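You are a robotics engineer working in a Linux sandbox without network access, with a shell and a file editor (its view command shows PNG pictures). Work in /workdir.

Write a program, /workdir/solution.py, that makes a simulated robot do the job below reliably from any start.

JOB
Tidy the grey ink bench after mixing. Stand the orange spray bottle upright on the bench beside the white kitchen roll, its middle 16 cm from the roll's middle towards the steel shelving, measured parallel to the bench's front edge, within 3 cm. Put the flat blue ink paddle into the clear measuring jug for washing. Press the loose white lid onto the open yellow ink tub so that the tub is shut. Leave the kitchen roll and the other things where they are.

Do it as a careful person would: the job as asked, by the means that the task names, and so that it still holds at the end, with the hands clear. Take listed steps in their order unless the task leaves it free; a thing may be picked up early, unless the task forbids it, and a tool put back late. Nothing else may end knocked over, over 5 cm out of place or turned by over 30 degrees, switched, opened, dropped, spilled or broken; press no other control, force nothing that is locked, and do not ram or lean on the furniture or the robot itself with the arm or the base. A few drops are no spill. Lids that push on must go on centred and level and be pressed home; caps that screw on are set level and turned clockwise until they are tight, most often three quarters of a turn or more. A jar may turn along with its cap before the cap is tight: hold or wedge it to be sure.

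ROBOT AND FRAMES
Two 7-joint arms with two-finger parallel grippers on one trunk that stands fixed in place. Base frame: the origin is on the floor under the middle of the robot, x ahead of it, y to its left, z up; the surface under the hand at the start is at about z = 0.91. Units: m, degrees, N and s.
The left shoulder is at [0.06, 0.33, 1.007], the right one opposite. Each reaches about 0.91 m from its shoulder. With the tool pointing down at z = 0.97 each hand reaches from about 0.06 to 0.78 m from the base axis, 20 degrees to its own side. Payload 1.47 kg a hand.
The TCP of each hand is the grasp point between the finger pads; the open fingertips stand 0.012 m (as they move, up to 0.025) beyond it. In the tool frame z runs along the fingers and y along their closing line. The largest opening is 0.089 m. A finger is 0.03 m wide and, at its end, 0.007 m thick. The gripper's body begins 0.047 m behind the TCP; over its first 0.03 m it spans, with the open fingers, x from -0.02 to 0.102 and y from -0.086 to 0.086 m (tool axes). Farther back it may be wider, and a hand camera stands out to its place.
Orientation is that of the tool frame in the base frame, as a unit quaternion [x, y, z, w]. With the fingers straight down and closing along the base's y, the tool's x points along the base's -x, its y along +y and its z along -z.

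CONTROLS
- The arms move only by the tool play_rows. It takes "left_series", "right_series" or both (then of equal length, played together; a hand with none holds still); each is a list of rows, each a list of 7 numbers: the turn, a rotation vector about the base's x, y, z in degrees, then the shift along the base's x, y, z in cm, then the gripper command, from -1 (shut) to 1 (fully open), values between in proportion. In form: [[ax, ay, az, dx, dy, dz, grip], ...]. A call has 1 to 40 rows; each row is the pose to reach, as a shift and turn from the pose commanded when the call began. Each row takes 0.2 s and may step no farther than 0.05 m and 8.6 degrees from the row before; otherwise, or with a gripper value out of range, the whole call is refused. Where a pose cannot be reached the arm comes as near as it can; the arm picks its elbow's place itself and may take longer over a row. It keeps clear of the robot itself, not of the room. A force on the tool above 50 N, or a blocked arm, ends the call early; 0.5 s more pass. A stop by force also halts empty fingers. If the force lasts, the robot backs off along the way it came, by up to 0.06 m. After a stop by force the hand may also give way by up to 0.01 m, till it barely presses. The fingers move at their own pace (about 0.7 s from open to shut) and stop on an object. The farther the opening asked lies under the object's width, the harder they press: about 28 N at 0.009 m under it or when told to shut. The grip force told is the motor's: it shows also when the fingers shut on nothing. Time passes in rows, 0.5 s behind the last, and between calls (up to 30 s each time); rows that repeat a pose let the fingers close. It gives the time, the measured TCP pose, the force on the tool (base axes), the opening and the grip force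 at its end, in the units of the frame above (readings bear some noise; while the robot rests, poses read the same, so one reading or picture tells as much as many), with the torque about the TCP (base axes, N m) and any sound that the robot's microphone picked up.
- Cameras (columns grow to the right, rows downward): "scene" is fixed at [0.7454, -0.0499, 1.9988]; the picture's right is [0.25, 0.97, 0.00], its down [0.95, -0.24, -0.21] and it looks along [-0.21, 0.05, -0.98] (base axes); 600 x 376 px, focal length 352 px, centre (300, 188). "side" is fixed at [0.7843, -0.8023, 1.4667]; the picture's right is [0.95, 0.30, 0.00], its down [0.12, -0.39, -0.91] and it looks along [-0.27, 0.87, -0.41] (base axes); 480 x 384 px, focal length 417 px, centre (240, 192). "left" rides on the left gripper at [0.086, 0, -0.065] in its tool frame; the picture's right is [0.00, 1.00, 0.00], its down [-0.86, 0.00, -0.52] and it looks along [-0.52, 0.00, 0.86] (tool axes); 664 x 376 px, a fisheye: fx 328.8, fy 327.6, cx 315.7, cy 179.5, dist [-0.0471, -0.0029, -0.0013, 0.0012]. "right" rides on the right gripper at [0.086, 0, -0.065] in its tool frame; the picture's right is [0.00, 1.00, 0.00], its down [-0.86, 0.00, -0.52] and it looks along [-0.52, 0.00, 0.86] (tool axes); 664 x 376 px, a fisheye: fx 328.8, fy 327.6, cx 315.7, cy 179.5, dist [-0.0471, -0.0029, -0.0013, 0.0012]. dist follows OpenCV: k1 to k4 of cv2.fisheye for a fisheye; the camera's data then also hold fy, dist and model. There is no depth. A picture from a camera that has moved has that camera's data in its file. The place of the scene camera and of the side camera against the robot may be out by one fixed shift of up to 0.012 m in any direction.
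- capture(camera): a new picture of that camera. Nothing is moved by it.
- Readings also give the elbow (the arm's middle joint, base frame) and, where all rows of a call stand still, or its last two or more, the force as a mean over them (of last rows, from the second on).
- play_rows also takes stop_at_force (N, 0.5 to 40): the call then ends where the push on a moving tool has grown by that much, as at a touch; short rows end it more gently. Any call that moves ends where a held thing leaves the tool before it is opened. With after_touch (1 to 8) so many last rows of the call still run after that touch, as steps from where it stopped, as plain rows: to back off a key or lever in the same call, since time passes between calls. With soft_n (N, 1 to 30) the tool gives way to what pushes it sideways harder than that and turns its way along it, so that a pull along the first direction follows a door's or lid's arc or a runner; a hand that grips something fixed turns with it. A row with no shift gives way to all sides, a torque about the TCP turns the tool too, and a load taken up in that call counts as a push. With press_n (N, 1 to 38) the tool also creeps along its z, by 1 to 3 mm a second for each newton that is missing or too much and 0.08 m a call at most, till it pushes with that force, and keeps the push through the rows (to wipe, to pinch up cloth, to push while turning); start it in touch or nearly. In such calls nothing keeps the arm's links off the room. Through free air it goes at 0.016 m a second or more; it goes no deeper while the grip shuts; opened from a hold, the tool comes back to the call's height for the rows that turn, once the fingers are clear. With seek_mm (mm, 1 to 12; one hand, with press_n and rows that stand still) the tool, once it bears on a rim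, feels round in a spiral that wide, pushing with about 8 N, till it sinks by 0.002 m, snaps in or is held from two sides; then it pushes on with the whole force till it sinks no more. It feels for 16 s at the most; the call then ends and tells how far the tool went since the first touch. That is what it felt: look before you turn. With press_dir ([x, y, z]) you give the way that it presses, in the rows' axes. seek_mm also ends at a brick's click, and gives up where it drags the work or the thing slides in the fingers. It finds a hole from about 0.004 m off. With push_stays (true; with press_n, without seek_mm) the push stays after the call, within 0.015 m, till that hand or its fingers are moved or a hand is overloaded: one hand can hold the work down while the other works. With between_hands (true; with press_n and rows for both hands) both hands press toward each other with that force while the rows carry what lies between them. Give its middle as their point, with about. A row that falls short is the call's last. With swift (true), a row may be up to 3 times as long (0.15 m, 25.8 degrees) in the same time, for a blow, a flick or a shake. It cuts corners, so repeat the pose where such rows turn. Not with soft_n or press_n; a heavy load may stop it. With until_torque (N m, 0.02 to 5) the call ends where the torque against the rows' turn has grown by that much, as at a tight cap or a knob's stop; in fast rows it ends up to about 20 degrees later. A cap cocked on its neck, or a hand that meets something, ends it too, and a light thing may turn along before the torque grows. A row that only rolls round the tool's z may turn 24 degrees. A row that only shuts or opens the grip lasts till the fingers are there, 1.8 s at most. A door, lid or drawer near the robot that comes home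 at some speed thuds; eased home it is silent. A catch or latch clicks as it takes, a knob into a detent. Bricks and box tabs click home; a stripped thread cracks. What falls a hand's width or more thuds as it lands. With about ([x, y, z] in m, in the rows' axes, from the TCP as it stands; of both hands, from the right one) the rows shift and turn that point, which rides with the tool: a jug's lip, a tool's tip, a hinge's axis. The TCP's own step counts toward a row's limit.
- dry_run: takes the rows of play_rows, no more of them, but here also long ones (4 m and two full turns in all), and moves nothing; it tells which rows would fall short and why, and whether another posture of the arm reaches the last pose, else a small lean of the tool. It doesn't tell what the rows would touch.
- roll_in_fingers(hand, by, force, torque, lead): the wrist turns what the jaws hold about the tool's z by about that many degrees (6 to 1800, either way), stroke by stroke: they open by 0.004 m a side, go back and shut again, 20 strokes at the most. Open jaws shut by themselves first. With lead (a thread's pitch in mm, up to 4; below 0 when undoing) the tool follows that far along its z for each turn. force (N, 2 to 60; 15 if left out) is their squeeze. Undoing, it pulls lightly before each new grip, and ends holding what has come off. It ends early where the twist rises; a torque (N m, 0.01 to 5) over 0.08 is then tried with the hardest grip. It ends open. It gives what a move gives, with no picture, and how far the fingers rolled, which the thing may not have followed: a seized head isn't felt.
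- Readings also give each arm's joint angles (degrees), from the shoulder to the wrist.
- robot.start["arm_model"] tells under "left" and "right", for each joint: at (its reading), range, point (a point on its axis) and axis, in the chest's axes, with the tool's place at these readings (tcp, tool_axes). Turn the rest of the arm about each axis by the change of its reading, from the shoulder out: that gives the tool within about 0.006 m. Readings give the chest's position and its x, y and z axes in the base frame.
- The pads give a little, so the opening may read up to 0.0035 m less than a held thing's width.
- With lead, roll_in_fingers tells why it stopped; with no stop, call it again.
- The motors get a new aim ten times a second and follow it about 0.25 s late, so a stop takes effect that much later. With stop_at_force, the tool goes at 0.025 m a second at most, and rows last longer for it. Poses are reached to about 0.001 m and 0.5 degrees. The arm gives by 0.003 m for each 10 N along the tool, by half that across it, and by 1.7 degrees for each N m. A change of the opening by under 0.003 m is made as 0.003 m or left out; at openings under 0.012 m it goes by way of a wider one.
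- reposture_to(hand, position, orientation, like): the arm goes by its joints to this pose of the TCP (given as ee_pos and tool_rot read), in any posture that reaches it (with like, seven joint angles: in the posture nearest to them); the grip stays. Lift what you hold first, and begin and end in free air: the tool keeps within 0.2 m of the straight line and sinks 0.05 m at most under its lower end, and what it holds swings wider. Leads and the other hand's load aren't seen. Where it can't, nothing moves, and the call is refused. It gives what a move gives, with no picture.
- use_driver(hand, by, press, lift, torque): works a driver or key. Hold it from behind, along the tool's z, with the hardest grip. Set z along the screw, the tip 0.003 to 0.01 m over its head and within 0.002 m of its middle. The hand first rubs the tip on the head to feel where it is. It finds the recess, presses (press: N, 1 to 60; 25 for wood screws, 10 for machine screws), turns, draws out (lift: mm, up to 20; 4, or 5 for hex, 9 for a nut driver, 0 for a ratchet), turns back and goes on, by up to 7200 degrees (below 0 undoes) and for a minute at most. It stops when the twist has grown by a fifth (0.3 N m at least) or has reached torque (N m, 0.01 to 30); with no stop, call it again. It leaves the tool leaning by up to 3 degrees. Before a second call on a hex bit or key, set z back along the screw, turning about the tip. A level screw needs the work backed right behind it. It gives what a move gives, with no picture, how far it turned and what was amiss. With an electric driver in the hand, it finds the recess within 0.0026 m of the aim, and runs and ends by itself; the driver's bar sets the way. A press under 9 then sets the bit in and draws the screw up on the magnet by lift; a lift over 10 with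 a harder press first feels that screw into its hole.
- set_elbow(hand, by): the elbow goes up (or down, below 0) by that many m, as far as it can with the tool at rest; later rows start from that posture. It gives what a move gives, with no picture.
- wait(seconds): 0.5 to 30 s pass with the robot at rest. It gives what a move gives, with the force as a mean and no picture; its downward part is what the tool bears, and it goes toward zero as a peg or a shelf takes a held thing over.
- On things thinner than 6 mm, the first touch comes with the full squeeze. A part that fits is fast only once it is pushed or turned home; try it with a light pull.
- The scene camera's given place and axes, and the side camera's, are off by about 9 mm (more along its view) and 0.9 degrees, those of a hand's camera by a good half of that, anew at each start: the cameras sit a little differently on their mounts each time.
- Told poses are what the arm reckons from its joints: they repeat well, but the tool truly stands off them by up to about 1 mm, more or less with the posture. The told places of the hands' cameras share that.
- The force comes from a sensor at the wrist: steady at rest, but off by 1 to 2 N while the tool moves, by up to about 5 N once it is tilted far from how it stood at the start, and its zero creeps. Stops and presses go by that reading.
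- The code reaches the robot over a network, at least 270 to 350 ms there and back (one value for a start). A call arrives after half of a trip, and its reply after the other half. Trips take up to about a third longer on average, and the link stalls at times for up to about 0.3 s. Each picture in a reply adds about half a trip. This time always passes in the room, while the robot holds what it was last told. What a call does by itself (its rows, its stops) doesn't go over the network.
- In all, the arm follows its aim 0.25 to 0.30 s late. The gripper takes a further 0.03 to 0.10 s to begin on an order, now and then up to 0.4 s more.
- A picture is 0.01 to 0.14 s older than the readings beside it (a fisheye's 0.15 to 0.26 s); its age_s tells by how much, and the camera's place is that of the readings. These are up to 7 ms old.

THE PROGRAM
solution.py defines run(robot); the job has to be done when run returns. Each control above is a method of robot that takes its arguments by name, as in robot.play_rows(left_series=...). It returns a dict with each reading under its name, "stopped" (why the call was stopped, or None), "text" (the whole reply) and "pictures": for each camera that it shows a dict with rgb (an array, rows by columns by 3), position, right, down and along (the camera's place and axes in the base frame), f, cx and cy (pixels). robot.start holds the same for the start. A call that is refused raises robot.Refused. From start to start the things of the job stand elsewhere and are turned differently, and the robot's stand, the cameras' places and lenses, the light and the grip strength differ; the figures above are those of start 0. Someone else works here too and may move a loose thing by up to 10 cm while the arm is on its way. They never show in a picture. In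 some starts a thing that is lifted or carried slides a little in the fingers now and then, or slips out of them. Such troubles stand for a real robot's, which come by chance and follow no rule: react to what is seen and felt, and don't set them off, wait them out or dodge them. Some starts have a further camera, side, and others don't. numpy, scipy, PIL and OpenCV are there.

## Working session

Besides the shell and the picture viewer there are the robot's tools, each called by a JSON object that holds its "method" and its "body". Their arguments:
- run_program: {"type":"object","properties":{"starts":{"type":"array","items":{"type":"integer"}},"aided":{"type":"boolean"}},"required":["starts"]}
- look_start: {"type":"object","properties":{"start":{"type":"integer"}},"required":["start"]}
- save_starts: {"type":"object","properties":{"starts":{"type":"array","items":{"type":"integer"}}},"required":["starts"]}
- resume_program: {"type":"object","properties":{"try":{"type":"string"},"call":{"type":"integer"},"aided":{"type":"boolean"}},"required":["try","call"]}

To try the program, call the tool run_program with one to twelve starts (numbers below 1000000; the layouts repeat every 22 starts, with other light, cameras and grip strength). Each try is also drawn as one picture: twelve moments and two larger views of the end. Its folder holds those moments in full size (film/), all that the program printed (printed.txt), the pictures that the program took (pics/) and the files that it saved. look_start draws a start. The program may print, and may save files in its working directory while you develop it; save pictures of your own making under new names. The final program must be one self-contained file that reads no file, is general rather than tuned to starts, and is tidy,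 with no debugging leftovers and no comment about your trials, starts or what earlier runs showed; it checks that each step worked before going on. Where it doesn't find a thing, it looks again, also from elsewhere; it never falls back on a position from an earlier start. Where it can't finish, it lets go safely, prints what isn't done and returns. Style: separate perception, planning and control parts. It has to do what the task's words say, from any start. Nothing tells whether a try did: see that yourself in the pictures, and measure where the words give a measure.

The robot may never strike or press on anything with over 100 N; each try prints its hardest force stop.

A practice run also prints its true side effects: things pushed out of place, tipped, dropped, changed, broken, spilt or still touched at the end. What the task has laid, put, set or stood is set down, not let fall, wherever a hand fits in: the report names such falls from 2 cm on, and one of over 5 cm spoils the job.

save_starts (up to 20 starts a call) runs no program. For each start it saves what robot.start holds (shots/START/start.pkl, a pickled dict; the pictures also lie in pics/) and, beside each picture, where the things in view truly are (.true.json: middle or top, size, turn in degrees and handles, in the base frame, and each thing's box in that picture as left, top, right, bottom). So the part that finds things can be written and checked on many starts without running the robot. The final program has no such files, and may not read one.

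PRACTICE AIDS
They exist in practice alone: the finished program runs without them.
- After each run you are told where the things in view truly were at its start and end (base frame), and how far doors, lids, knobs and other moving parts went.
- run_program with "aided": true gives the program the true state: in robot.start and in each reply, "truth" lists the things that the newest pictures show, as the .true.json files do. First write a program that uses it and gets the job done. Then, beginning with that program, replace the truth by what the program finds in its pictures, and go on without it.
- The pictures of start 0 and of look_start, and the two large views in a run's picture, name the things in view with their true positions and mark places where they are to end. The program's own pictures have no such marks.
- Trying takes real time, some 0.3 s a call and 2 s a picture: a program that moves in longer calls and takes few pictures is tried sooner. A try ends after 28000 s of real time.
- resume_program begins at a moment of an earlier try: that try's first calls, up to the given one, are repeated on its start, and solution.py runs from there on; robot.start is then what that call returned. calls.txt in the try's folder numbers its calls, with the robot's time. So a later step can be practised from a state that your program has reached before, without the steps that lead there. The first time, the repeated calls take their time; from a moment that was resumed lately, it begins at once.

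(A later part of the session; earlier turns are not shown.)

```bash
cd /workdir; cat src/p4_job.py
```

```text
# =============================================================================
# The job: its steps, each checked and if need be tried again
# =============================================================================

THINGS = ("bottle", "paddle", "brush", "tub", "roll", "lid", "jug")
STATIONS = (
    (("left", ready_pose("left")), ("right", ready_pose("right"))),
    (("left", reaching((0.58, 0.36, 1.31), 35 * DEG, 15 * DEG)),
     ("right", reaching((0.58, -0.10, 1.31), 48 * DEG, 20 * DEG))),
    (("right", reaching((0.58, -0.32, 1.31), 35 * DEG, -10 * DEG)),
     ("left", reaching((0.58, 0.10, 1.31), 48 * DEG, -20 * DEG))),
    (("left", reaching((0.36, 0.40, 1.31), 30 * DEG, -10 * DEG)),
     ("right", reaching((0.36, 0.0, 1.26), 25 * DEG, 45 * DEG))))
NEEDED_FOR = {"bottle": ["roll"], "brush": [], "paddle": ["jug"], "lid": ["tub"]}
GUARD = 8.0              # a push of so many newtons ends a move close to things
SLIDE_ALLOWED = {"bottle": 0.011, "paddle": 0.02, "brush": 0.02}
REGRIPS = 7              # how often things that have slid farther are set down and taken anew
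HOOKINGS = ((1, 0.0), (-1, 0.0), (1, 0.003), (-1, -0.003), (1, 0.0))    # way, offset sideways


class Worker:
    """Moves the arms about and keeps the scene true; the steps build on this."""

    def __init__(self, robot):
        self.driver, self.scene = Driver(robot), Scene()
        self.eyes, self.planner = Eyes(self.driver, self.scene), Planner(self.driver, self.scene)
        self.things = self.scene.things
        self.busy = ()    # the hands that must stay where they are
        self.vain_searches = 0

    def go(self, hand, tool, **options):
        self.driver.move({hand: self.planner.route(hand, tool, **options).path})

    def free_hands(self):
        return [hand for hand in HANDS if hand not in self.busy]

    def release(self):
        self.busy, self.scene.carried = (), None

    def stand_aside(self):
        """Take the free hands out of the way, the higher one first."""
        for hand in sorted(self.free_hands(), key=lambda hand: -self.driver.pose(hand)[2, 3]):
            if norm(place_of(self.driver.pose(hand) - aside_pose(hand))) > 0.01:
                self.go(hand, aside_pose(hand), homing=1.0)

    def tour(self):
        """Views of the whole bench from many sides."""
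        views = []
        for station in STATIONS:
            for hand, tool in station:
                if hand not in self.busy:
                    with suppress(Setback):
                        self.go(hand, tool)
            views += self.eyes.look(*self.free_hands())
        with suppress(Setback):
            self.stand_aside()
        return views + self.eyes.look(*self.eyes.fixed)

    def survey(self):
        first = [self.eyes.view(*item) for item in self.driver.robot.start["pictures"].items()]
        views = self.tour()
        self.eyes.learn_room(first + views)
        self.eyes.find(views, THINGS)

    def require(self, *names):
        """Make sure that these things are in the scene, looking for them if they are not."""
        for name in names:
            if name not in self.things:
                self.stand_aside()
                self.eyes.find(self.eyes.look(), [name])
                if name in self.things:
                    self.relocate(name)
        if not all(name in self.things for name in names):
            views = self.tour()
            missing = self.eyes.review(views, self.scene.resting()).missing
            self.eyes.find(views, [name for name in THINGS
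                                   if name in missing or name not in self.things])
        for name in names:
            if name not in self.things:
                self.vain_searches += 1
                raise Setback(f"the {name} is nowhere to be seen")

    def close_views(self, target, distance=0.3, slants=(0.3, 0.6)):
        """Views of a place from nearby, taken with whichever free hand gets there best."""
        views = []
        for slant in slants:
            routes = {}
            for hand in self.free_hands():
                with suppress(Setback):
                    routes[hand] = self.planner.viewpoint(hand, target, distance, slant)
            if routes:
                hand = min(routes, key=lambda hand: routes[hand].cost)
                self.driver.move({hand: routes[hand].path})
                views += self.eyes.look(hand)
        return views

    def relocate(self, name):
        """Look closely at a thing that is in doubt; it is struck out if it isn't there."""
        self.stand_aside()
        views = self.eyes.look(*self.eyes.fixed)
        self.eyes.review(views, [name])
        close = self.close_views(SHAPES[name].middle_at(self.things[name]))
        if not self.eyes.review(views + close, [name]).missing:
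            self.eyes.measure(views + close, name)
        elif close or not self.busy:
            self.eyes.find(views + close, [name])
        self.stand_aside()

    def confirm(self, *needed):
        """Check with all cameras that things are where they were thought to be, and look
        closer if needed ones don't show. Gives the views, unless something has been moved."""
        views, before = self.eyes.look(), dict(self.things)
        moved, missing, unseen = self.eyes.review(views, self.scene.resting())
        for name in moved + [name for name in missing + unseen if name in needed]:
            self.relocate(name)
        for name, was in before.items():
            if name not in self.things or has_moved(name, was, self.things[name]):
                raise Setback(f"the {name} is not where it was")
        return views


class Hold(NamedTuple):
    """What a hand holds, and the tool's pose in the frame of that thing."""
    name: str
    hand: str
    grasp: np.ndarray


class Carrier:
    """Takes a thing with one hand, and one stage nearer to where it belongs."""

    def __init__(self, worker):
        self.worker, self.driver, self.eyes = worker, worker.driver, worker.eyes
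        self.things, self.transfers = worker.things, Transfers(worker.planner)
        self.hold, self.opening = None, OPEN    # how far the fingers open to come and go
        self.origin = self.first_grasp = None   # how the thing lay and was held when taken
        self.regrips = 0

    def advance(self, name):
        try:
            self.worker.require(name, *NEEDED_FOR[name])
        except Setback:
            self.let_go()    # with both hands free the search goes better
            raise
        try:
            destinations = None if self.hold else self.pick(name)
            if part_at(name, self.first_grasp) == "neck":
                self.drag(destinations)
                return
            self.regard()
            if self.is_loose():
                self.regrips += 1
                self.place(self.transfers.refuges(name, self.origin))
            else:
                self.place(destinations or self.transfers.destinations(name), *NEEDED_FOR[name])
        finally:
            self.follow_load()

    def pick(self, name):
        """Take hold of a thing; gives the destinations with which that was planned."""
        self.worker.stand_aside()
        _, hand, grasp, lift, path, destinations = self.transfers.plan(name)
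        self.opening = APPROACH_OPENING[part_at(name, grasp)]
        self.driver.grip(hand, self.opening)
        self.driver.move({hand: path})
        self.worker.busy = (hand,)
        try:
            self.reach(hand, name, grasp)
        except Setback:
            self.transfers.failures.append((name, hand, grasp))
            self.withdraw(hand)
            raise
        tool, self.origin = self.driver.pose(hand), self.things[name]
        self.first_grasp = inverse(self.origin) @ tool
        self.hold, self.worker.scene.carried = Hold(name, hand, self.first_grasp), name
        self.driver.play({hand: shifted(tool, lift)}, 0.2)
        return destinations

    def drag(self, end):
        _, hand, grasp = self.hold
        with suppress(Setback):
            self.driver.move({hand: shifted(end @ grasp, 0.002 * Z)}, 0.12,
                             stop_at_force=1.5 * GUARD)
        self.follow_load()
        self.withdraw(hand)

    def reach(self, hand, name, grasp):
        """Close in on a thing, correcting by what the hand's camera shows, and grip it."""
        self.eyes.measure(self.worker.confirm(name), name)
        for distance in (BACK_OFF / 2, 0.0):
            self.driver.move({hand: backed(self.things[name] @ grasp, distance)}, 0.15,
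                             stop_at_force=GUARD)
            if self.eyes.measure(self.eyes.look(hand), name) is False:
                raise Setback(f"the {name} is no longer before the fingers")
        self.driver.grip(hand, 0.0)
        if abs(self.driver.opening(hand) - held_width(name, grasp)) > 0.008:
            raise Setback(f"the fingers did not close on the {name} as they should")

    def withdraw(self, hand, clear=None):
        """Open the fingers and move away, by default back along them."""
        self.driver.grip(hand, self.opening)
        self.hold = None
        self.worker.release()
        clear = backed(self.driver.pose(hand), BACK_OFF) if clear is None else clear
        self.driver.play({hand: clear}, 0.15, stop_at_force=GUARD)

    def follow_load(self):
        """Move what is held along in the scene, or strike it out if it has slipped away."""
        if self.hold:
            name, hand, grasp = self.hold
            self.things[name] = self.driver.pose(hand) @ inverse(grasp)
            if self.driver.has_lost(hand, held_width(name, self.first_grasp)):
                self.get_clear(name, hand)
                self.worker.scene.note_drop(name)
                raise Setback(f"the {name} has slipped out of the fingers")

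    def get_clear(self, name, hand):
        """Take a hand away from a thing that has slipped. The fingers close after it and
        may catch it by a thinner part: then they let it down, open a little, and leave
        square to its length, so as not to hook anything that stands out from it."""
        self.driver.settle()
        tool, thing = self.driver.pose(hand), self.things[name]
        self.opening = min(self.driver.opening(hand) + 0.02, OPEN)
        if self.driver.opening(hand) < 0.006:
            away = 0.07 * Z + 0.02 * unit(self.driver.arms[hand].shoulder - place_of(tool))
        else:
            self.driver.touch(hand, at_height(tool, 0.02), force=2.0)
            away = 0.08 * unit(np.cross(thing[:3, 0], np.cross(thing[:3, 0], tool[:3, 2])))
            away[2] = max(away[2], 0.0)
        self.withdraw(hand, shifted(self.driver.pose(hand), away))
        fall = transform(thing, SHAPES[name].corners)[:, 2].min() - BENCH
        self.things[name] = shifted(thing, -fall * Z)
        with suppress(Setback):
            self.worker.stand_aside()

    def regard(self, views=None):
        """Update how the thing sits in the fingers; gives the thing's pose."""
        self.follow_load()
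        name, hand, grasp = self.hold
        views = views or self.eyes.look(hand, *self.eyes.fixed)
        self.hold = self.hold._replace(grasp=self.eyes.grasp_seen(views, hand, name, grasp))
        self.follow_load()
        return self.things[name]

    def is_loose(self):
        """Whether the thing has slid so far that it had better be taken anew."""
        slide = norm(place_of(self.hold.grasp - self.first_grasp))
        return slide > SLIDE_ALLOWED[self.hold.name] and self.regrips < REGRIPS

    def check_grasp(self, planned):
        name, _, grasp = self.hold
        if displacement(name, inverse(planned), inverse(grasp)) > 0.02:
            raise Setback(f"the {name} has shifted in the fingers")

    def place(self, destinations, *needed):
        """Carry the thing to a destination, watching it on the way, and set it down."""
        name, hand, planned = self.hold
        urgent = self.is_loose()
        way, goal = self.transfers.way_to_place(hand, name, planned, destinations, direct=urgent)
        *stages, last = np.array_split(way.path, 1 if urgent else 3)
        for stage in stages:
            self.driver.move({hand: stage}, 0.6)
            self.regard()
            self.check_grasp(planned)
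            if self.is_loose():
                raise Setback(f"the {name} has slid in the fingers")
        self.driver.move({hand: last}, 0.6)
        self.follow_load()
        self.regard(self.worker.confirm(*needed))
        self.check_grasp(planned)
        self.lower(goal)
        self.withdraw(hand)

    def lower(self, goal):
        """Set the thing down from above, and take it up again unless it rests as planned."""
        name, hand, grasp = self.hold
        tool = goal @ grasp
        above = shifted(tool, (self.driver.pose(hand) - tool)[2, 3] * Z)
        self.driver.move({hand: above}, 0.3)
        touched = self.driver.touch(hand, tool, beyond=0.015 if name == "bottle" else 0.004)
        self.follow_load()
        if name == "bottle":
            rests = touched and displacement(name, goal, self.regard()) < 0.014
        else:
            rests = displacement(name, goal, self.things[name]) < 0.015
        if not rests:
            self.driver.move({hand: above}, 0.25)
            raise Setback(f"the {name} did not come to rest as planned")

    def let_go(self):
        """Put what is still held back where it came from, or else down where it is."""
        if self.hold:
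            with suppress(Setback):
                self.regard()
                self.place([options(self.origin)])
        if self.hold:
            hand = self.hold.hand
            self.driver.touch(hand, at_height(self.driver.pose(hand), 0.02))
            self.follow_load()
            self.withdraw(hand)


class Closer:
    """Brings the lid onto the tub and presses it home."""

    def __init__(self, worker):
        self.worker, self.driver, self.eyes = worker, worker.driver, worker.eyes
        self.things, self.lidding = worker.things, Lidding(worker.planner)
        self.pressed = self.home = False
        self.hanging = 0.0    # what the hands read as borne while the lid hangs free

    def advance(self, _):
        self.worker.require("lid", "tub")
        self.worker.stand_aside()
        if self.worker.scene.covered() and not self.pressed:
            self.press()
            return
        clamp = self.lidding.clamp()
        slide = place_of(clamp.lid - self.things["lid"])
        if norm(slide) > 0.001:
            self.slide(slide)
        else:
            self.bring(clamp)

    def push_down(self, forces, slide=0 * Z):
        """Push on the lid's middle with shut fingers, with one force after the other
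        until it snaps; gives the height down to which the fingertips came."""
        top = place_of(self.things["lid"]) + LID_HEIGHT * Z
        hand, tools = self.lidding.best_finger(top, top + slide)
        self.driver.grip(hand, 0.0)
        self.driver.move({hand: self.lidding.way_to_finger(hand, tools, slide)})
        self.worker.busy, snaps = (hand,), self.driver.snaps
        try:
            self.worker.confirm("lid")
            if not self.driver.touch(hand, shifted(self.driver.pose(hand), -0.05 * Z)):
                raise Setback("the fingers did not meet the lid")
            for force in forces:
                if self.driver.snaps == snaps:
                    self.driver.press(hand, force, slide)
            return self.driver.pose(hand)[2, 3] - fingertip_reach(0) - BENCH
        finally:
            self.worker.busy = ()
            self.driver.move({hand: shifted(self.driver.pose(hand), 0.06 * Z)}, 0.4)

    def slide(self, slide):
        self.push_down([6.0], slide)
        self.things["lid"] = shifted(self.things["lid"], slide)

    def press(self):
        snaps = self.driver.snaps
        height = self.push_down([24.0, 34.0])
        self.pressed = True
        self.home = self.driver.snaps > snaps or height < LID_SEAT + LID_HEIGHT - 0.0005
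        if not self.home:
            raise Setback("the lid did not snap home")
        self.things["lid"] = at_height(self.things["lid"], LID_SEAT)

    def spread(self, lid, rise=0.0, pace=0.15, **options):
        """Bring both hands to just outside the edge of a lid."""
        self.driver.span = WIDE
        self.driver.move({hand: clamp_pose(hand, shifted(lid, rise * Z), WIDE) for hand in HANDS},
                         pace, **options)

    def bring(self, clamp):
        for hand in HANDS:
            self.driver.grip(hand, CLAMP_OPENING)
            self.driver.move({hand: self.lidding.way_to_clamp(hand, clamp)})
        self.worker.busy, self.driver.span = HANDS, WIDE
        self.pressed = self.home = False
        try:
            self.take(clamp)
            self.deliver(clamp)
        finally:
            self.let_go()

    def take(self, clamp):
        self.eyes.measure(self.worker.confirm("lid"), "lid")
        lid = pose(place_of(self.things["lid"]), axes_of(clamp.lid))
        self.spread(lid, 0.09)
        self.spread(lid, stop_at_force=GUARD)
        if self.eyes.measure(self.eyes.look(*HANDS), "lid") is False:
            raise Setback("the lid is no longer between the hands")
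        self.driver.tare()
        self.driver.carry(lid, 0.06, CLAMP_RADIUS)
        self.worker.scene.carried = "lid"
        self.tighten(lid)

    def tighten(self, lid):
        """Close in on the lid until the hands squeeze it firmly."""
        for _ in range(7):
            self.things["lid"] = self.driver.clamped()[0]
            if self.driver.squeeze() > 0.75 * SQUEEZE:
                return
            self.driver.carry(lid)
        del self.things["lid"]
        raise Setback("the hands do not hold the lid")

    def carry(self, goal, pace):
        for _ in range(3):
            arrived = self.driver.carry(goal, pace)
            self.tighten(goal if arrived else self.driver.clamped()[0])
            if arrived:
                return
        raise Setback("the lid cannot be carried on")

    def carry_to(self, place, height):
        """Take the lid across at carrying height, and then to that height over a place."""
        if norm(place_of(place - self.things["lid"])[:2]) > 0.012:
            self.carry(at_height(self.things["lid"], CARRY_HEIGHT), 0.3)
            self.carry(at_height(place, CARRY_HEIGHT), 0.4)
        self.carry(at_height(place, height), 0.3)

    def deliver(self, clamp):
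        """Lay the lid on the tub; if that fails, take it back to where it lay."""
        origin = self.things["lid"]
        try:
            for way, offset in HOOKINGS:
                clamp = self.sight_tub(clamp)
                if self.hook(clamp.tub @ pose(offset * Y), way):
                    break
            self.set_down()
        except Setback:
            if "lid" in self.things:
                self.carry_to(origin, origin[2, 3] - BENCH)
            raise

    def sight_tub(self, clamp):
        """Hold the lid high over the tub, following that if it has been moved; gives the
        clamp with the tub where the cameras then show it."""
        for _ in range(3):
            self.carry_to(pose(place_of(self.things["tub"]), axes_of(clamp.tub)), LOOK_HEIGHT)
            views = self.eyes.look()
            if self.eyes.measure(views, "tub"):
                return clamp._replace(tub=pose(place_of(self.things["tub"]), axes_of(clamp.tub)))
            if self.eyes.review(views, ["tub"]).missing:
                break
            clamp = self.lidding.onward()
        del self.things["tub"]
        raise Setback("the tub is not where it was")

    def hook(self, tub, way):
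        """Dip the lid's edge outside the rim, draw it against the rim, which centres it,
        and level it; tells whether it has then sunk over the rim all round."""
        self.carry(hooked(tub, way, 0.004, -0.004, HOOK_TILT), 0.3)
        self.hanging = self.driver.borne()
        for depth in (0.002, 0.0035):
            self.carry(hooked(tub, way, 0.004, depth, HOOK_TILT), 0.05)
            if self.bears():
                break
        self.carry(hooked(tub, way, -0.004, depth, HOOK_TILT), 0.03)
        self.carry(hooked(tub, way, -0.005, 0.0035, HOOK_TILT / 3), 0.05)
        self.carry(hooked(tub, way, -0.006, 0.0035, 0.0), 0.05)
        return not self.bears()

    def bears(self):
        """Whether something pushes against the lid from below."""
        return self.driver.borne() - self.hanging > 2.0

    def set_down(self):
        """Let the lid down step by step below the rim's level, until the tub bears it."""
        for depth in np.arange(0.005, 0.013, 0.0015):
            if self.bears():
                return
            self.carry(at_height(self.things["lid"], TUB_HEIGHT - depth), 0.05)
        raise Setback("the lid does not come to rest on the tub")

    def let_go(self):
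        """Open the clamp and draw the hands up out of it."""
        if self.worker.busy == HANDS:
            self.worker.release()
            self.worker.scene.infer_tub()
            lid = self.driver.clamped()[0]
            self.driver.carry(lid, 0.1, WIDE)
            self.spread(lid, 0.08, 0.4)


class Step(NamedTuple):
    words: str
    doer: object
    is_done: Callable


class Job:
    """Goes through the steps in their order and tells what is left undone."""

    ROUNDS, SEARCHES, PASSES = 15, 2, 3

    def __init__(self, robot):
        self.worker = Worker(robot)
        self.things = self.worker.things
        self.carrier, self.closer = Carrier(self.worker), Closer(self.worker)
        self.steps = {
            "bottle": Step("stand the bottle beside the roll", self.carrier, self.bottle_stands),
            "brush": Step("put the brush back", self.carrier, self.brush_is_back),
            "paddle": Step("put the paddle into the jug", self.carrier, self.paddle_is_in),
            "lid": Step("press the lid onto the tub", self.closer, self.tub_is_shut)}

    def bottle_stands(self):
        bottle = self.things["bottle"]
        return (bottle[2, 0] > np.cos(10 * DEG)
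                and norm(place_of(bottle) - bottle_goal(self.worker.scene)) < 0.022)

    def brush_is_back(self):
        offset = inverse(self.worker.scene.brush_home) @ self.things["brush"]
        return norm(place_of(offset)) < 0.035 and offset[0, 0] > np.cos(20 * DEG)

    def paddle_is_in(self):
        ends = transform(self.things["paddle"], PADDLE_HALF * np.array([X, -X]))
        ends = seen_from(self.things["jug"], ends)
        low, high = ends[np.argsort(ends[:, 2])]
        return norm(low[:2]) < JUG_RADIUS and low[2] < 0.04 and high[2] > JUG_HEIGHT

    def tub_is_shut(self):
        return self.closer.home and self.worker.scene.covered()

    def is_done(self, name):
        if name == "brush" and self.worker.scene.brush_home is None:
            return True
        known = {name, *NEEDED_FOR[name]} <= set(self.worker.scene.resting())
        return known and self.steps[name].is_done()

    @staticmethod
    def attempt(action, *arguments):
        """No failure ends the job: the robot has to get to letting go and telling."""
        try:
            action(*arguments)
        except Exception as error:
            print(f"{type(error).__name__}: {error}.")

    def look_over(self, name):
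        if name in self.things:
            self.worker.relocate(name)
        self.worker.require(name, *NEEDED_FOR[name])
        self.worker.confirm(*NEEDED_FOR[name])

    def work_on(self, name):
        doer, self.worker.vain_searches = self.steps[name].doer, 0
        for _ in range(self.ROUNDS):
            if self.is_done(name) or self.worker.vain_searches >= self.SEARCHES:
                break
            self.attempt(doer.advance, name)
            if not self.worker.busy:
                self.attempt(self.look_over, name)
        self.attempt(doer.let_go)

    def run(self):
        self.attempt(self.worker.survey)
        for _ in range(self.PASSES):
            for name in self.steps:
                self.work_on(name)
            self.attempt(self.worker.stand_aside)
            self.attempt(self.worker.confirm, *THINGS)
            undone = [step.words for name, step in self.steps.items() if not self.is_done(name)]
            if not undone:
                break
        print("Not done: " + "; ".join(undone) if undone else "The bench is tidy.")


def run(robot):
    Job(robot).run()
```

```bash
cd /workdir; cat src/p1a_views.py src/p1b_find.py
```

```text
# =============================================================================
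# Perception: cameras, their calibration, and finding the bench and the things
# =============================================================================

SEARCH_AREA = ((0.18, 1.06), (-0.72, 0.80))


def grid(area, cell, z):
    xs, ys = (np.arange(low, high, cell) for low, high in area)
    return np.stack(np.broadcast_arrays(xs[:, None], ys[None, :], z), -1)


def around(place, reach):
    return tuple((place[i] - reach, place[i] + reach) for i in range(2))


def sample(image, pixels):
    """Image values at pixel positions of any array shape; zero outside the image."""
    flat = pixels.reshape(-1, 2).astype(np.float32)
    sheet = np.resize(flat, (len(flat) // 512 + 1, 512, 2))
    values = cv2.remap(image, sheet, None, cv2.INTER_LINEAR)
    return values.reshape((-1,) + image.shape[2:])[:len(flat)].reshape(
        pixels.shape[:-1] + image.shape[2:])


def sample_finely(image, pixels):
    """Like sample, for few pixels of a plain image, and smooth enough to fit with."""
    return map_coordinates(image, pixels.T[::-1], output=float, order=1, mode="nearest")


def vertex(before, peak, after):
    """Where a parabola through three equally spaced values peaks, in steps."""
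    return 0.5 * (before - after) / min(before - 2 * peak + after, -1e-9)


class View:
    """One picture, with its camera's model and a mask of where the robot is in the way."""

    def __init__(self, camera, picture, robot_balls, mount=np.eye(4), jug=None):
        self.camera, self.rgb = camera, np.ascontiguousarray(picture["rgb"][..., :3])
        self.told = pose(picture["position"], axes_from(picture["along"], picture["right"]))
        self.pose = self.told @ mount
        self.focal = np.array([picture["f"], picture.get("fy", picture["f"])])
        self.centre = np.array([picture["cx"], picture["cy"]])
        self.fisheye = picture["dist"] if picture.get("model") == "fisheye" else None
        self.clear = self.mask(*robot_balls)
        self.jug, self.outlines = jug, {}

    def project(self, points):
        local = seen_from(self.pose, points)
        if self.fisheye is None:
            return local[..., :2] / np.maximum(local[..., 2:], 1e-3) * self.focal + self.centre
        off_axis = norm(local[..., :2]) + 1e-9
        angle = np.minimum(np.arctan2(off_axis, local[..., 2]), 1.5)
        bent = angle * np.polyval([*self.fisheye[::-1], 1.0], angle * angle)
        return local[..., :2] * (bent / off_axis)[..., None] * self.focal + self.centre

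    def pixel_size(self, points):
        return norm(points - place_of(self.pose)) / self.focal[0]

    def mask(self, centres, radii):
        clear = np.zeros(self.rgb.shape[:2], np.float32)
        clear[2:-2, 2:-2] = 1
        if self.fisheye is not None:
            pixels = np.moveaxis(np.indices(clear.shape)[::-1], 0, -1)
            clear[norm((pixels - self.centre) / self.focal) > 0.97] = 0
        for centre, radius in zip(centres, radii + (0.005 if self.camera in HANDS else 0.015)):
            line_of_sight = centre - place_of(self.pose)
            if line_of_sight @ self.pose[:3, 2] > radius:
                disc = pose(centre, axes_from(line_of_sight, self.pose[:3, 0]))
                corners = self.project(transform(disc, circle(16) * radius))
                cv2.fillPoly(clear, [np.int32(corners.clip(-5000, 5000))], 0)
        return clear

    def without(self, shape, where):
        """The same view, with a thing and what lies behind it masked out."""
        view = copy.copy(self)
        view.clear = self.clear.copy()
        for piece in shape.pieces:
            corners = np.int32(self.project(transform(where, piece)).clip(-5000, 5000))
            cv2.fillConvexPoly(view.clear, cv2.convexHull(corners), 0)
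            cv2.polylines(view.clear, [cv2.convexHull(corners)], True, 0, 7)
        return view

    def sees(self, points):
        """Which points show in their true colour: the jug's wall washes it out."""
        seen = sample(self.clear, self.project(points)) > 0.99
        if self.jug is not None:
            low, eye = seen_from(self.jug, points), seen_from(self.jug, place_of(self.pose))
            share = np.clip((JUG_HEIGHT - low[:, 2:]) / (eye[2] - low[:, 2:]), 0, 1)
            radii = norm(np.linspace(low, low + share * (eye - low), 16)[..., :2])
            seen &= (radii.min(0) > JUG_RADIUS) | (radii.max(0) < JUG_RADIUS - 0.002)
        return seen

    @cached_property
    def colours(self):
        """The picture, smoothed a little and balanced so that the bench is grey."""
        image = cv2.GaussianBlur(self.rgb.astype(np.float32), (0, 0), 0.6) + 4
        pixels = image[::4, ::4][self.clear[::4, ::4] > 0]
        dull = pixels[(np.ptp(pixels, axis=1) < 0.3 * pixels.max(1)) & (pixels.max(1) < 245)]
        if len(dull) > 100:
            image /= np.median(dull / dull.mean(1, keepdims=True), axis=0)
        return image

    @cached_property
    def edges(self):
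        """Edge strength (0 to 1) times the cosine and sine of twice the gradient's angle."""
        level = cv2.GaussianBlur(np.log(self.colours + 20), (0, 0), 0.7)
        dx, dy = (cv2.Sobel(level, cv2.CV_32F, i, 1 - i, scale=1 / 8) for i in (1, 0))
        tensor = np.dstack([(dx * dx - dy * dy).sum(2), (2 * dx * dy).sum(2)])
        strength = norm(tensor)
        noise = np.median(strength[self.clear > 0]) if self.clear.any() else 1.0
        return tensor / (strength + 3 * noise + 1e-9)[..., None]

    def outline(self, colour):
        """Signed distance in pixels to the border of the patches of a colour."""
        if colour not in self.outlines:
            patches = COLOURS[colour](*np.moveaxis(self.colours, -1, 0)).astype(np.uint8)
            borders, _ = cv2.findContours(patches, cv2.RETR_EXTERNAL, cv2.CHAIN_APPROX_SIMPLE)
            cv2.drawContours(patches, borders, -1, 1, cv2.FILLED)
            outside, inside = (cv2.distanceTransform(image, cv2.DIST_L2, 5).clip(0, 200)
                               for image in (1 - patches, patches))
            self.outlines[colour] = np.where(patches, 0.5 - inside, outside - 0.5)
        return self.outlines[colour]


COLOURS = {
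    "orange": lambda r, g, b: (r - b > 0.5 * r) & (g < 0.72 * r) & (g - b > 0.13 * r) & (r > 35),
    "yellow": lambda r, g, b: (r - b > 0.55 * r) & (g > 0.68 * r) & (r > 70),
    "blue": lambda r, g, b: (b - r > 0.26 * b) & (b - g > 0.15 * b) & (b > 35),
}


# ----- Calibration: the paint flecks on the bench must coincide in all views -----

def fleck_map(view, cell):
    """The bench's texture as seen from above, where it is usable, and its corners."""
    points = grid(SEARCH_AREA, cell, BENCH)
    pixels = view.project(points)
    texture = np.log(cv2.GaussianBlur(sample(view.colours, pixels), (0, 0), 0.7) + 10)
    texture -= cv2.GaussianBlur(texture, (0, 0), 0.01 / cell)
    offsets = points - place_of(view.pose)
    sharp = view.pixel_size(points) * norm(offsets) / -offsets[..., 2] < 0.006
    usable = np.uint8(sharp & (sample(view.clear, pixels) > 0.99))
    usable = cv2.erode(usable, np.ones((int(0.04 / cell),) * 2), borderValue=0)
    corners = cv2.goodFeaturesToTrack(norm(texture), 140, 0.02, 0.021 / cell, mask=usable,
                                      blockSize=int(0.011 / cell))
    return texture, usable, [] if corners is None else corners[:, 0, ::-1].astype(int)


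def match_flecks(views, cell, reach):
    """Pairs of view numbers, and the two places on the bench where they see one fleck."""
    maps = [fleck_map(view, cell) for view in views]
    half, pairs, spots = int(0.017 / cell), [], []
    for a, b in itertools.combinations(range(len(views)), 2):
        (texture, _, corners), (other, usable, _) = maps[a], maps[b]
        for i, j in corners:
            wide = half + reach
            if not usable[i, j] or min(i, j, *np.subtract(usable.shape, (i + 1, j + 1))) < wide:
                continue
            fit = cv2.matchTemplate(other[i - wide:i + wide + 1, j - wide:j + wide + 1],
                                    texture[i - half:i + half + 1, j - half:j + half + 1],
                                    cv2.TM_CCOEFF_NORMED)
            m, n = np.unravel_index(fit.argmax(), fit.shape)
            if fit[m, n] > 0.8 and 0 < min(m, n) and max(m, n) < 2 * reach:
                pairs.append((a, b))
                spots.append([(i, j), (i + m - reach + vertex(*fit[m - 1:m + 2, n]),
                                       j + n - reach + vertex(*fit[m, n - 1:n + 2]))])
    spots = np.reshape(spots, (-1, 2, 2)) * cell + np.array(SEARCH_AREA)[:, 0]
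    return np.reshape(pairs, (-1, 2)).astype(int), np.insert(spots, 2, BENCH, axis=2)


def calibrate(views):
    """How each camera really sits on its mount. The views are corrected in place."""
    cameras = sorted({view.camera for view in views})
    which = [cameras.index(view.camera) for view in views]
    told = np.array([view.told for view in views])
    spread = np.array([[0.004] * 3 + [0.007] * 3 if camera in HANDS
                       else [0.012] * 3 + [0.014] * 3 for camera in cameras])

    def mounts(values):
        values = values.reshape(-1, 6) * spread
        return pose(values[:, :3], rotation(values[:, 3:]))

    def mismatch(values, pairs, rays, noise):
        poses = (told @ mounts(values)[which])[pairs]
        rays = np.einsum("nkij,nkj->nki", axes_of(poses), rays)
        hits = place_of(poses) + rays * (BENCH - poses[..., 2, 3:]) / rays[..., 2:]
        return np.r_[((hits[:, 0] - hits[:, 1])[:, :2] / noise[:, None]).ravel(), values]

    values = np.zeros(spread.size)
    for cell, reach, scales in ((0.003, 14, (10, 3, 1.5)), (0.0015, 4, (1.5, 0.7))):
        pairs, spots = match_flecks(views, cell, reach)
        poses = np.array([view.pose for view in views])[pairs]
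        offsets = spots - place_of(poses)
        rays = np.einsum("nkji,nkj->nki", axes_of(poses), offsets)
        noise = 0.0004 + 0.0009 * norm(norm(offsets) ** 2 / offsets[..., 2])
        for scale in scales:
            values = least_squares(mismatch, values, loss="cauchy", f_scale=scale, max_nfev=15,
                                   args=(pairs, rays, noise)).x
        for view, mount in zip(views, mounts(values)[which]):
            view.pose = view.told @ mount
    return dict(zip(cameras, mounts(values)))


# ----- Round things and the bench, found by edges that agree between the views -----

RINGS = {  # radius and height of each circular edge
    "tub": ((0.0605, 0.108),),
    "lid": ((0.0635, 0.009),),
    "roll": ((0.0555, 0.229), (0.0205, 0.229)),
    "jug": ((0.0595, 0.146), (0.051, 0.045), (0.0515, 0.01)),
}
JUG_HANDLE = mirrored((0.064, 0.01, 0.1345), (0.095, 0.01, 0.1345),   # ends of its edges
                      (0.094, 0.0105, 0.06), (0.094, 0.0105, 0.125),
                      (0.0965, 0.0, 0.125), (0.0965, 0.009, 0.125)).reshape(-1, 2, 3)


def as_complex(pairs):
    return pairs[..., 0] + 1j * pairs[..., 1]


def edge_map(views, points):
    """The views' edges laid onto a level grid of points, as complex numbers with
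    twice the gradient's angle, and how many views see each point."""
    total, seen = 0, 0
    for view in views:
        pixels = view.project(points)
        edges, clear = as_complex(sample(view.edges, pixels)), sample(view.clear, pixels)
        along_x, along_y = np.gradient(as_complex(pixels), axis=(0, 1))
        gradient = np.sqrt(edges).conj()
        laid = ((along_x * gradient).real + 1j * (along_y * gradient).real) ** 2
        total = total + laid * (clear * np.abs(edges) / (np.abs(laid) + 1e-9))
        seen = seen + clear
    return total, seen


def edge_support(views, points, tangents):
    """Mean agreement (-1 to 1) of the views' edges with curves through points (..., n, 3),
    and how well these show: a view in which a pixel spans a millimetre counts as one."""
    total, seen = 0, 0
    for view in views:
        pixels = view.project(points)
        heading = as_complex(view.project(points + 0.001 * tangents) - pixels) ** 2
        agreement = -(as_complex(sample(view.edges, pixels)) * heading.conj()).real
        weight = sample(view.clear, pixels) * np.minimum(0.001 / view.pixel_size(points), 1.5)
        total = total + (weight * agreement / (np.abs(heading) + 1e-9)).mean(-1)
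        seen = seen + weight.mean(-1)
    return total / (seen + 0.15), seen


def ring_map(views, rings, area, cell=0.003):
    """How well rings agree with the views, for each place on the bench in an area."""
    score = 0
    for radius, height in rings:
        edges, seen = edge_map(views, grid(area, cell, BENCH + height))
        steps = np.arange(-int(radius / cell) - 2, int(radius / cell) + 3) * cell
        offsets = steps[:, None] + 1j * steps
        band = np.maximum(1 - np.abs(np.abs(offsets) - radius) / cell, 0)
        kernel = np.exp(2j * np.angle(offsets)) * band / band.sum()
        support, seen, across = (
            cv2.filter2D(np.float32(image), -1, weights, borderType=cv2.BORDER_CONSTANT)
            for image, weights in ((edges.real, kernel.real), (seen, np.abs(kernel)),
                                   (edges.imag, kernel.imag)))
        score = score + (support + across) / np.sqrt((seen + 0.5) * len(views))
    return score / len(rings)


def fit_rings(views, rings, guess, reach=0.006):
    """The pose near a guess at which rings agree best with the views, and how well they
    do; that is None where the views hardly show the place."""
    spokes = circle(60)
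    points = np.vstack([spokes * radius + height * Z for radius, height in rings])
    tangents = np.tile(np.cross(Z, spokes), (len(rings), 1))
    steps = grid(((-4, 5), (-4, 5)), 1, 0.0).reshape(-1, 3)
    place = place_of(guess)
    for step in (reach / 4, reach / 12, 0.00015):
        support, seen = edge_support(views, (place + step * steps)[:, None] + points, tangents)
        place = place + step * steps[support.argmax()]
    if seen.mean() < 0.27:
        return guess, None
    return pose(place, axes_of(guess)), support.max()


def find_round(views, name, scene, area, level=0.0):
    """The pose of a round thing at a level over the bench, and how well it is seen."""
    places = grid(area, 0.003, BENCH)
    area = tuple((low - 0.075, high + 0.075) for low, high in area)
    score = ring_map(views, np.add(RINGS[name], (0, level)), area)
    score = score[25:25 + places.shape[0], 25:25 + places.shape[1]]
    if name == "tub" or level:
        ink = colour_votes(views, "yellow", places + INK_LEVEL * Z)
        score *= ink < 0.15 if level else ink > 0.3
    room = scene.distance(places + 0.005 * Z, skip=(name, "paddle", "tub" if level else name))
    score *= (room > 0.03) & (scene.inset(places) > 0.02)
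    best = places.reshape(-1, 3)[score.argmax()]
    found, support = fit_rings(views, RINGS[name], pose(best + level * Z))
    return (turn_jug(views, found) if name == "jug" else found), support or 0.0


def turn_jug(views, jug):
    """The jug's pose, turned so that its handle matches the views."""
    starts, ends = JUG_HANDLE.swapaxes(0, 1)
    points = np.linspace(starts, ends, 10).reshape(-1, 3)
    tangents = np.tile(unit(ends - starts), (10, 1))
    poses = pose(place_of(jug), about(Z, np.arange(0, 360, 1.5) * DEG))
    support, _ = edge_support(views, transform(poses, points),
                              tangents @ axes_of(poses).swapaxes(1, 2))
    return poses[support.argmax()]


def find_bench(views):
    """The bench's front edge and wall (x) and its end at the shelving (y)."""
    points = grid(SEARCH_AREA, 0.003, BENCH)
    edges, seen = edge_map(views, points)
    across = edges.real / (seen + 2)
    xs, ys = points[:, 0, 0], points[0, :, 1]
    along_y = across[:, np.abs(ys) < 0.45].mean(1)
    front, wall = (xs[np.argmax(along_y * side)] for side in (xs < 0.5, xs > 0.75))
    along_x = -across[(xs > front) & (xs < wall)].mean(0)
    return front, wall, ys[np.argmax(along_x * (ys < -0.4))]


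# ----- Coloured things, found by their outlines -----

COLOUR_OF = {"bottle": "orange", "paddle": "blue", "brush": "blue"}


def colour_votes(views, colour, points):
    """The share of the views that show a colour where points lie."""
    votes, seen = 0, 0.5
    for view in views:
        pixels = view.project(points)
        clear = sample(view.clear, pixels)
        depth = -sample(view.outline(colour), pixels) * view.pixel_size(points)
        votes, seen = votes + clear * np.clip(0.5 + depth / 0.006, 0, 1), seen + clear
    return votes / seen


def rim_points(view, shape, where):
    """Points of a shape, in its own frame, that form its coloured outline in a view."""
    eye, loops, rims = seen_from(where, place_of(view.pose)), [], []
    for piece in shape.pieces:
        rays = (piece - eye) @ axes_from(piece.mean(0) - eye, (1, 2, 3))
        if rays[:, 2].min() < 0.002:
            return np.zeros((0, 3))
        hull = ConvexHull(rays[:, :2] / rays[:, 2:]).vertices
        loops.append(piece[np.r_[hull, hull[0]]])
    cones = [unit(np.cross(loop[1:] - eye, loop[:-1] - eye)) for loop in loops]
    for loop, own in zip(loops[:shape.coloured], cones):
        run = np.r_[0, norm(np.diff(loop, axis=0)).cumsum()]
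        rim = np.array([np.interp(np.arange(0, run[-1], 0.004), run, part) for part in loop.T]).T
        for cone in cones:
            if cone is not own:
                rim = rim[(unit(rim - eye) @ cone.T).max(1) > 0.002]
        rims.append(rim)
    rim = np.vstack(rims)
    return rim[view.sees(transform(where, rim))]


def fit_outline(views, name, guess, freedom=(0.03, 0.5), frame=None, witnesses=1):
    """The pose near a guess whose outline matches the views best, and the share of
    that outline which the views confirm; it is None where fewer of them than the
    witnesses wanted show the place. Freedom is how far the guess may be off in place
    and in angle, for all axes or for each axis of a frame."""
    shape = SHAPES[name]
    frame = pose(shape.middle_at(guess)) if frame is None else frame
    spread = np.concatenate([np.broadcast_to(part, 3) for part in freedom])
    local = inverse(frame) @ guess

    def varied(values):
        return frame @ pose(values[:3], rotation(values[3:])) @ local

    def misses(where, rims):
        return np.concatenate([
            sample_finely(view.outline(COLOUR_OF[name]), view.project(transform(where, rim)))
            * view.pixel_size(place_of(where)) for view, rim in zip(views, rims)])

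    def residuals(values, rims, noise):
        return np.r_[misses(varied(values * spread), rims) / noise, values]

    where, values = guess, np.zeros(6)
    for scale in (0.008, 0.003, 0.001):
        rims = [rim_points(view, shape, where) for view in views]
        sizes = np.repeat([view.pixel_size(place_of(where)) for view in views],
                          [len(rim) for rim in rims])
        if sum(len(rim) >= 30 for rim in rims) < witnesses:
            return guess, None
        values = least_squares(residuals, values, loss="arctan", f_scale=0.5, max_nfev=15,
                               args=(rims, 3 * np.hypot(scale, sizes))).x
        where = varied(values * spread)
    confirmed = np.abs(misses(where, rims)) < 0.0012 + np.maximum(sizes, 0.001)
    return where, np.average(confirmed, weights=1 / sizes)


def settled(name, where):
    """The pose at rest on the bench that is close to a given one, if there is any."""
    shape = SHAPES[name]
    for rest in RESTS[name]:
        turn = axes_of(where) @ axes_of(rest).T
        result = on_bench(0, 0, np.arctan2(turn[1, 0] - turn[0, 1], turn[0, 0] + turn[1, 1])) @ rest
        offset = shape.middle_at(where) - shape.middle_at(result)
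        if name == "brush" or (turn[2, 2] > np.cos(25 * DEG) and abs(offset[2]) < 0.01):
            return shifted(result, offset * (1, 1, 0))
    return None


def fit_resting(views, name, guess, shift, turn):
    """Like fit_outline; a thing that seems to lie flat on the bench is kept so."""
    flat = settled(name, guess)
    if flat is None:
        return fit_outline(views, name, guess, (shift, turn))
    return fit_outline(views, name, flat, ((shift, shift, 0), (0, 0, turn)))


def nudged(poses, shape, shifts, turns):
    """Poses shifted along a thing's own axes and turned about its middle."""
    return poses @ pose(shape.middle + shifts, rotation(turns)) @ pose(-shape.middle)


def filling(views, name, random):
    """A function that tells how well a thing at some poses fills patches of its colour."""
    shape, colour = SHAPES[name], COLOUR_OF[name]
    points = random.uniform(shape.corners.min(0) - 0.02, shape.corners.max(0) + 0.02, (6000, 3))
    depth = Shape(*shape.pieces[:shape.coloured]).distance(points)
    near = (np.abs(depth - 0.014) < 0.006) & (np.abs(points[:, 2] - shape.middle[2]) < 0.008)
    inside, beside = points[depth < 0][:40], points[near][:40]
    return lambda poses: (colour_votes(views, colour, transform(poses, inside)).mean(-1)
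                          - 0.7 * colour_votes(views, colour, transform(poses, beside)).mean(-1))


def rough_poses(views, name, cells, random):
    """A few distinct poses at which a thing fills cells of its colour, the best first."""
    shape, merit = SHAPES[name], filling(views, name, random)
    first, second = cells[random.integers(len(cells), size=(2, 40000))]
    keep = np.argsort(np.abs(norm(second - first) / shape.radius - 0.9) > 0.6, kind="stable")[:1500]
    length = unit((second - first)[keep] * (1, 1, name != "brush") + 1e-6 * X)
    width = np.cross(Z, length) + random.normal(size=length.shape) * np.abs(length[:, 2:])
    poses = pose((first + second)[keep] / 2, laid(axes_from(length, width))) @ pose(-shape.middle)
    poses = poses[np.argsort(-merit(poses))[:60]]
    for size in (0.014, 0.009, 0.005):
        shifts, turns = random.normal(0, size, (2, 16, len(poses), 3))
        tried = np.concatenate([poses[None], nudged(poses, shape, shifts, 12 * turns)])
        poses = tried[merit(tried).argmax(0), np.arange(len(poses))]
    chosen = []
    for where in poses[np.argsort(-merit(poses))]:
        if all(norm(place_of(where - other)) > 0.025 or where[:3, 0] @ other[:3, 0] < 0.9
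               for other in chosen):
            chosen.append(where)
    return chosen[:5]


def find_coloured(views, name, scene, random):
    """The pose of a coloured thing anywhere over the bench, and how well it is seen."""
    cells = np.vstack([grid(SEARCH_AREA, 0.011, BENCH + height).reshape(-1, 3)
                       for height in np.arange(0.006, 0.25, 0.02)])
    cells = cells[scene.inset(cells) > -0.02]
    cells = cells[colour_votes(views, COLOUR_OF[name], cells) > 0.55]
    if len(cells) < 3:
        return pose(), 0.0
    turns = {"bottle": X, "paddle": Z, "brush": Z}[name] * [[0], [np.pi]]
    guesses = [nudged(where, SHAPES[name], 0, turn)
               for where in rough_poses(views, name, cells, random) for turn in turns]
    fits = [fit_outline(views, name, guess, witnesses=2) for guess in guesses]
    fits = sorted((fit for fit in fits if fit[1]), key=lambda fit: -fit[1])[:3]
    fits = [fit_resting(views, name, where, 0.03, 0.5) for where, _ in fits]
    return max([(pose(), 0.0), *fits], key=lambda fit: fit[1] or 0.0)
```

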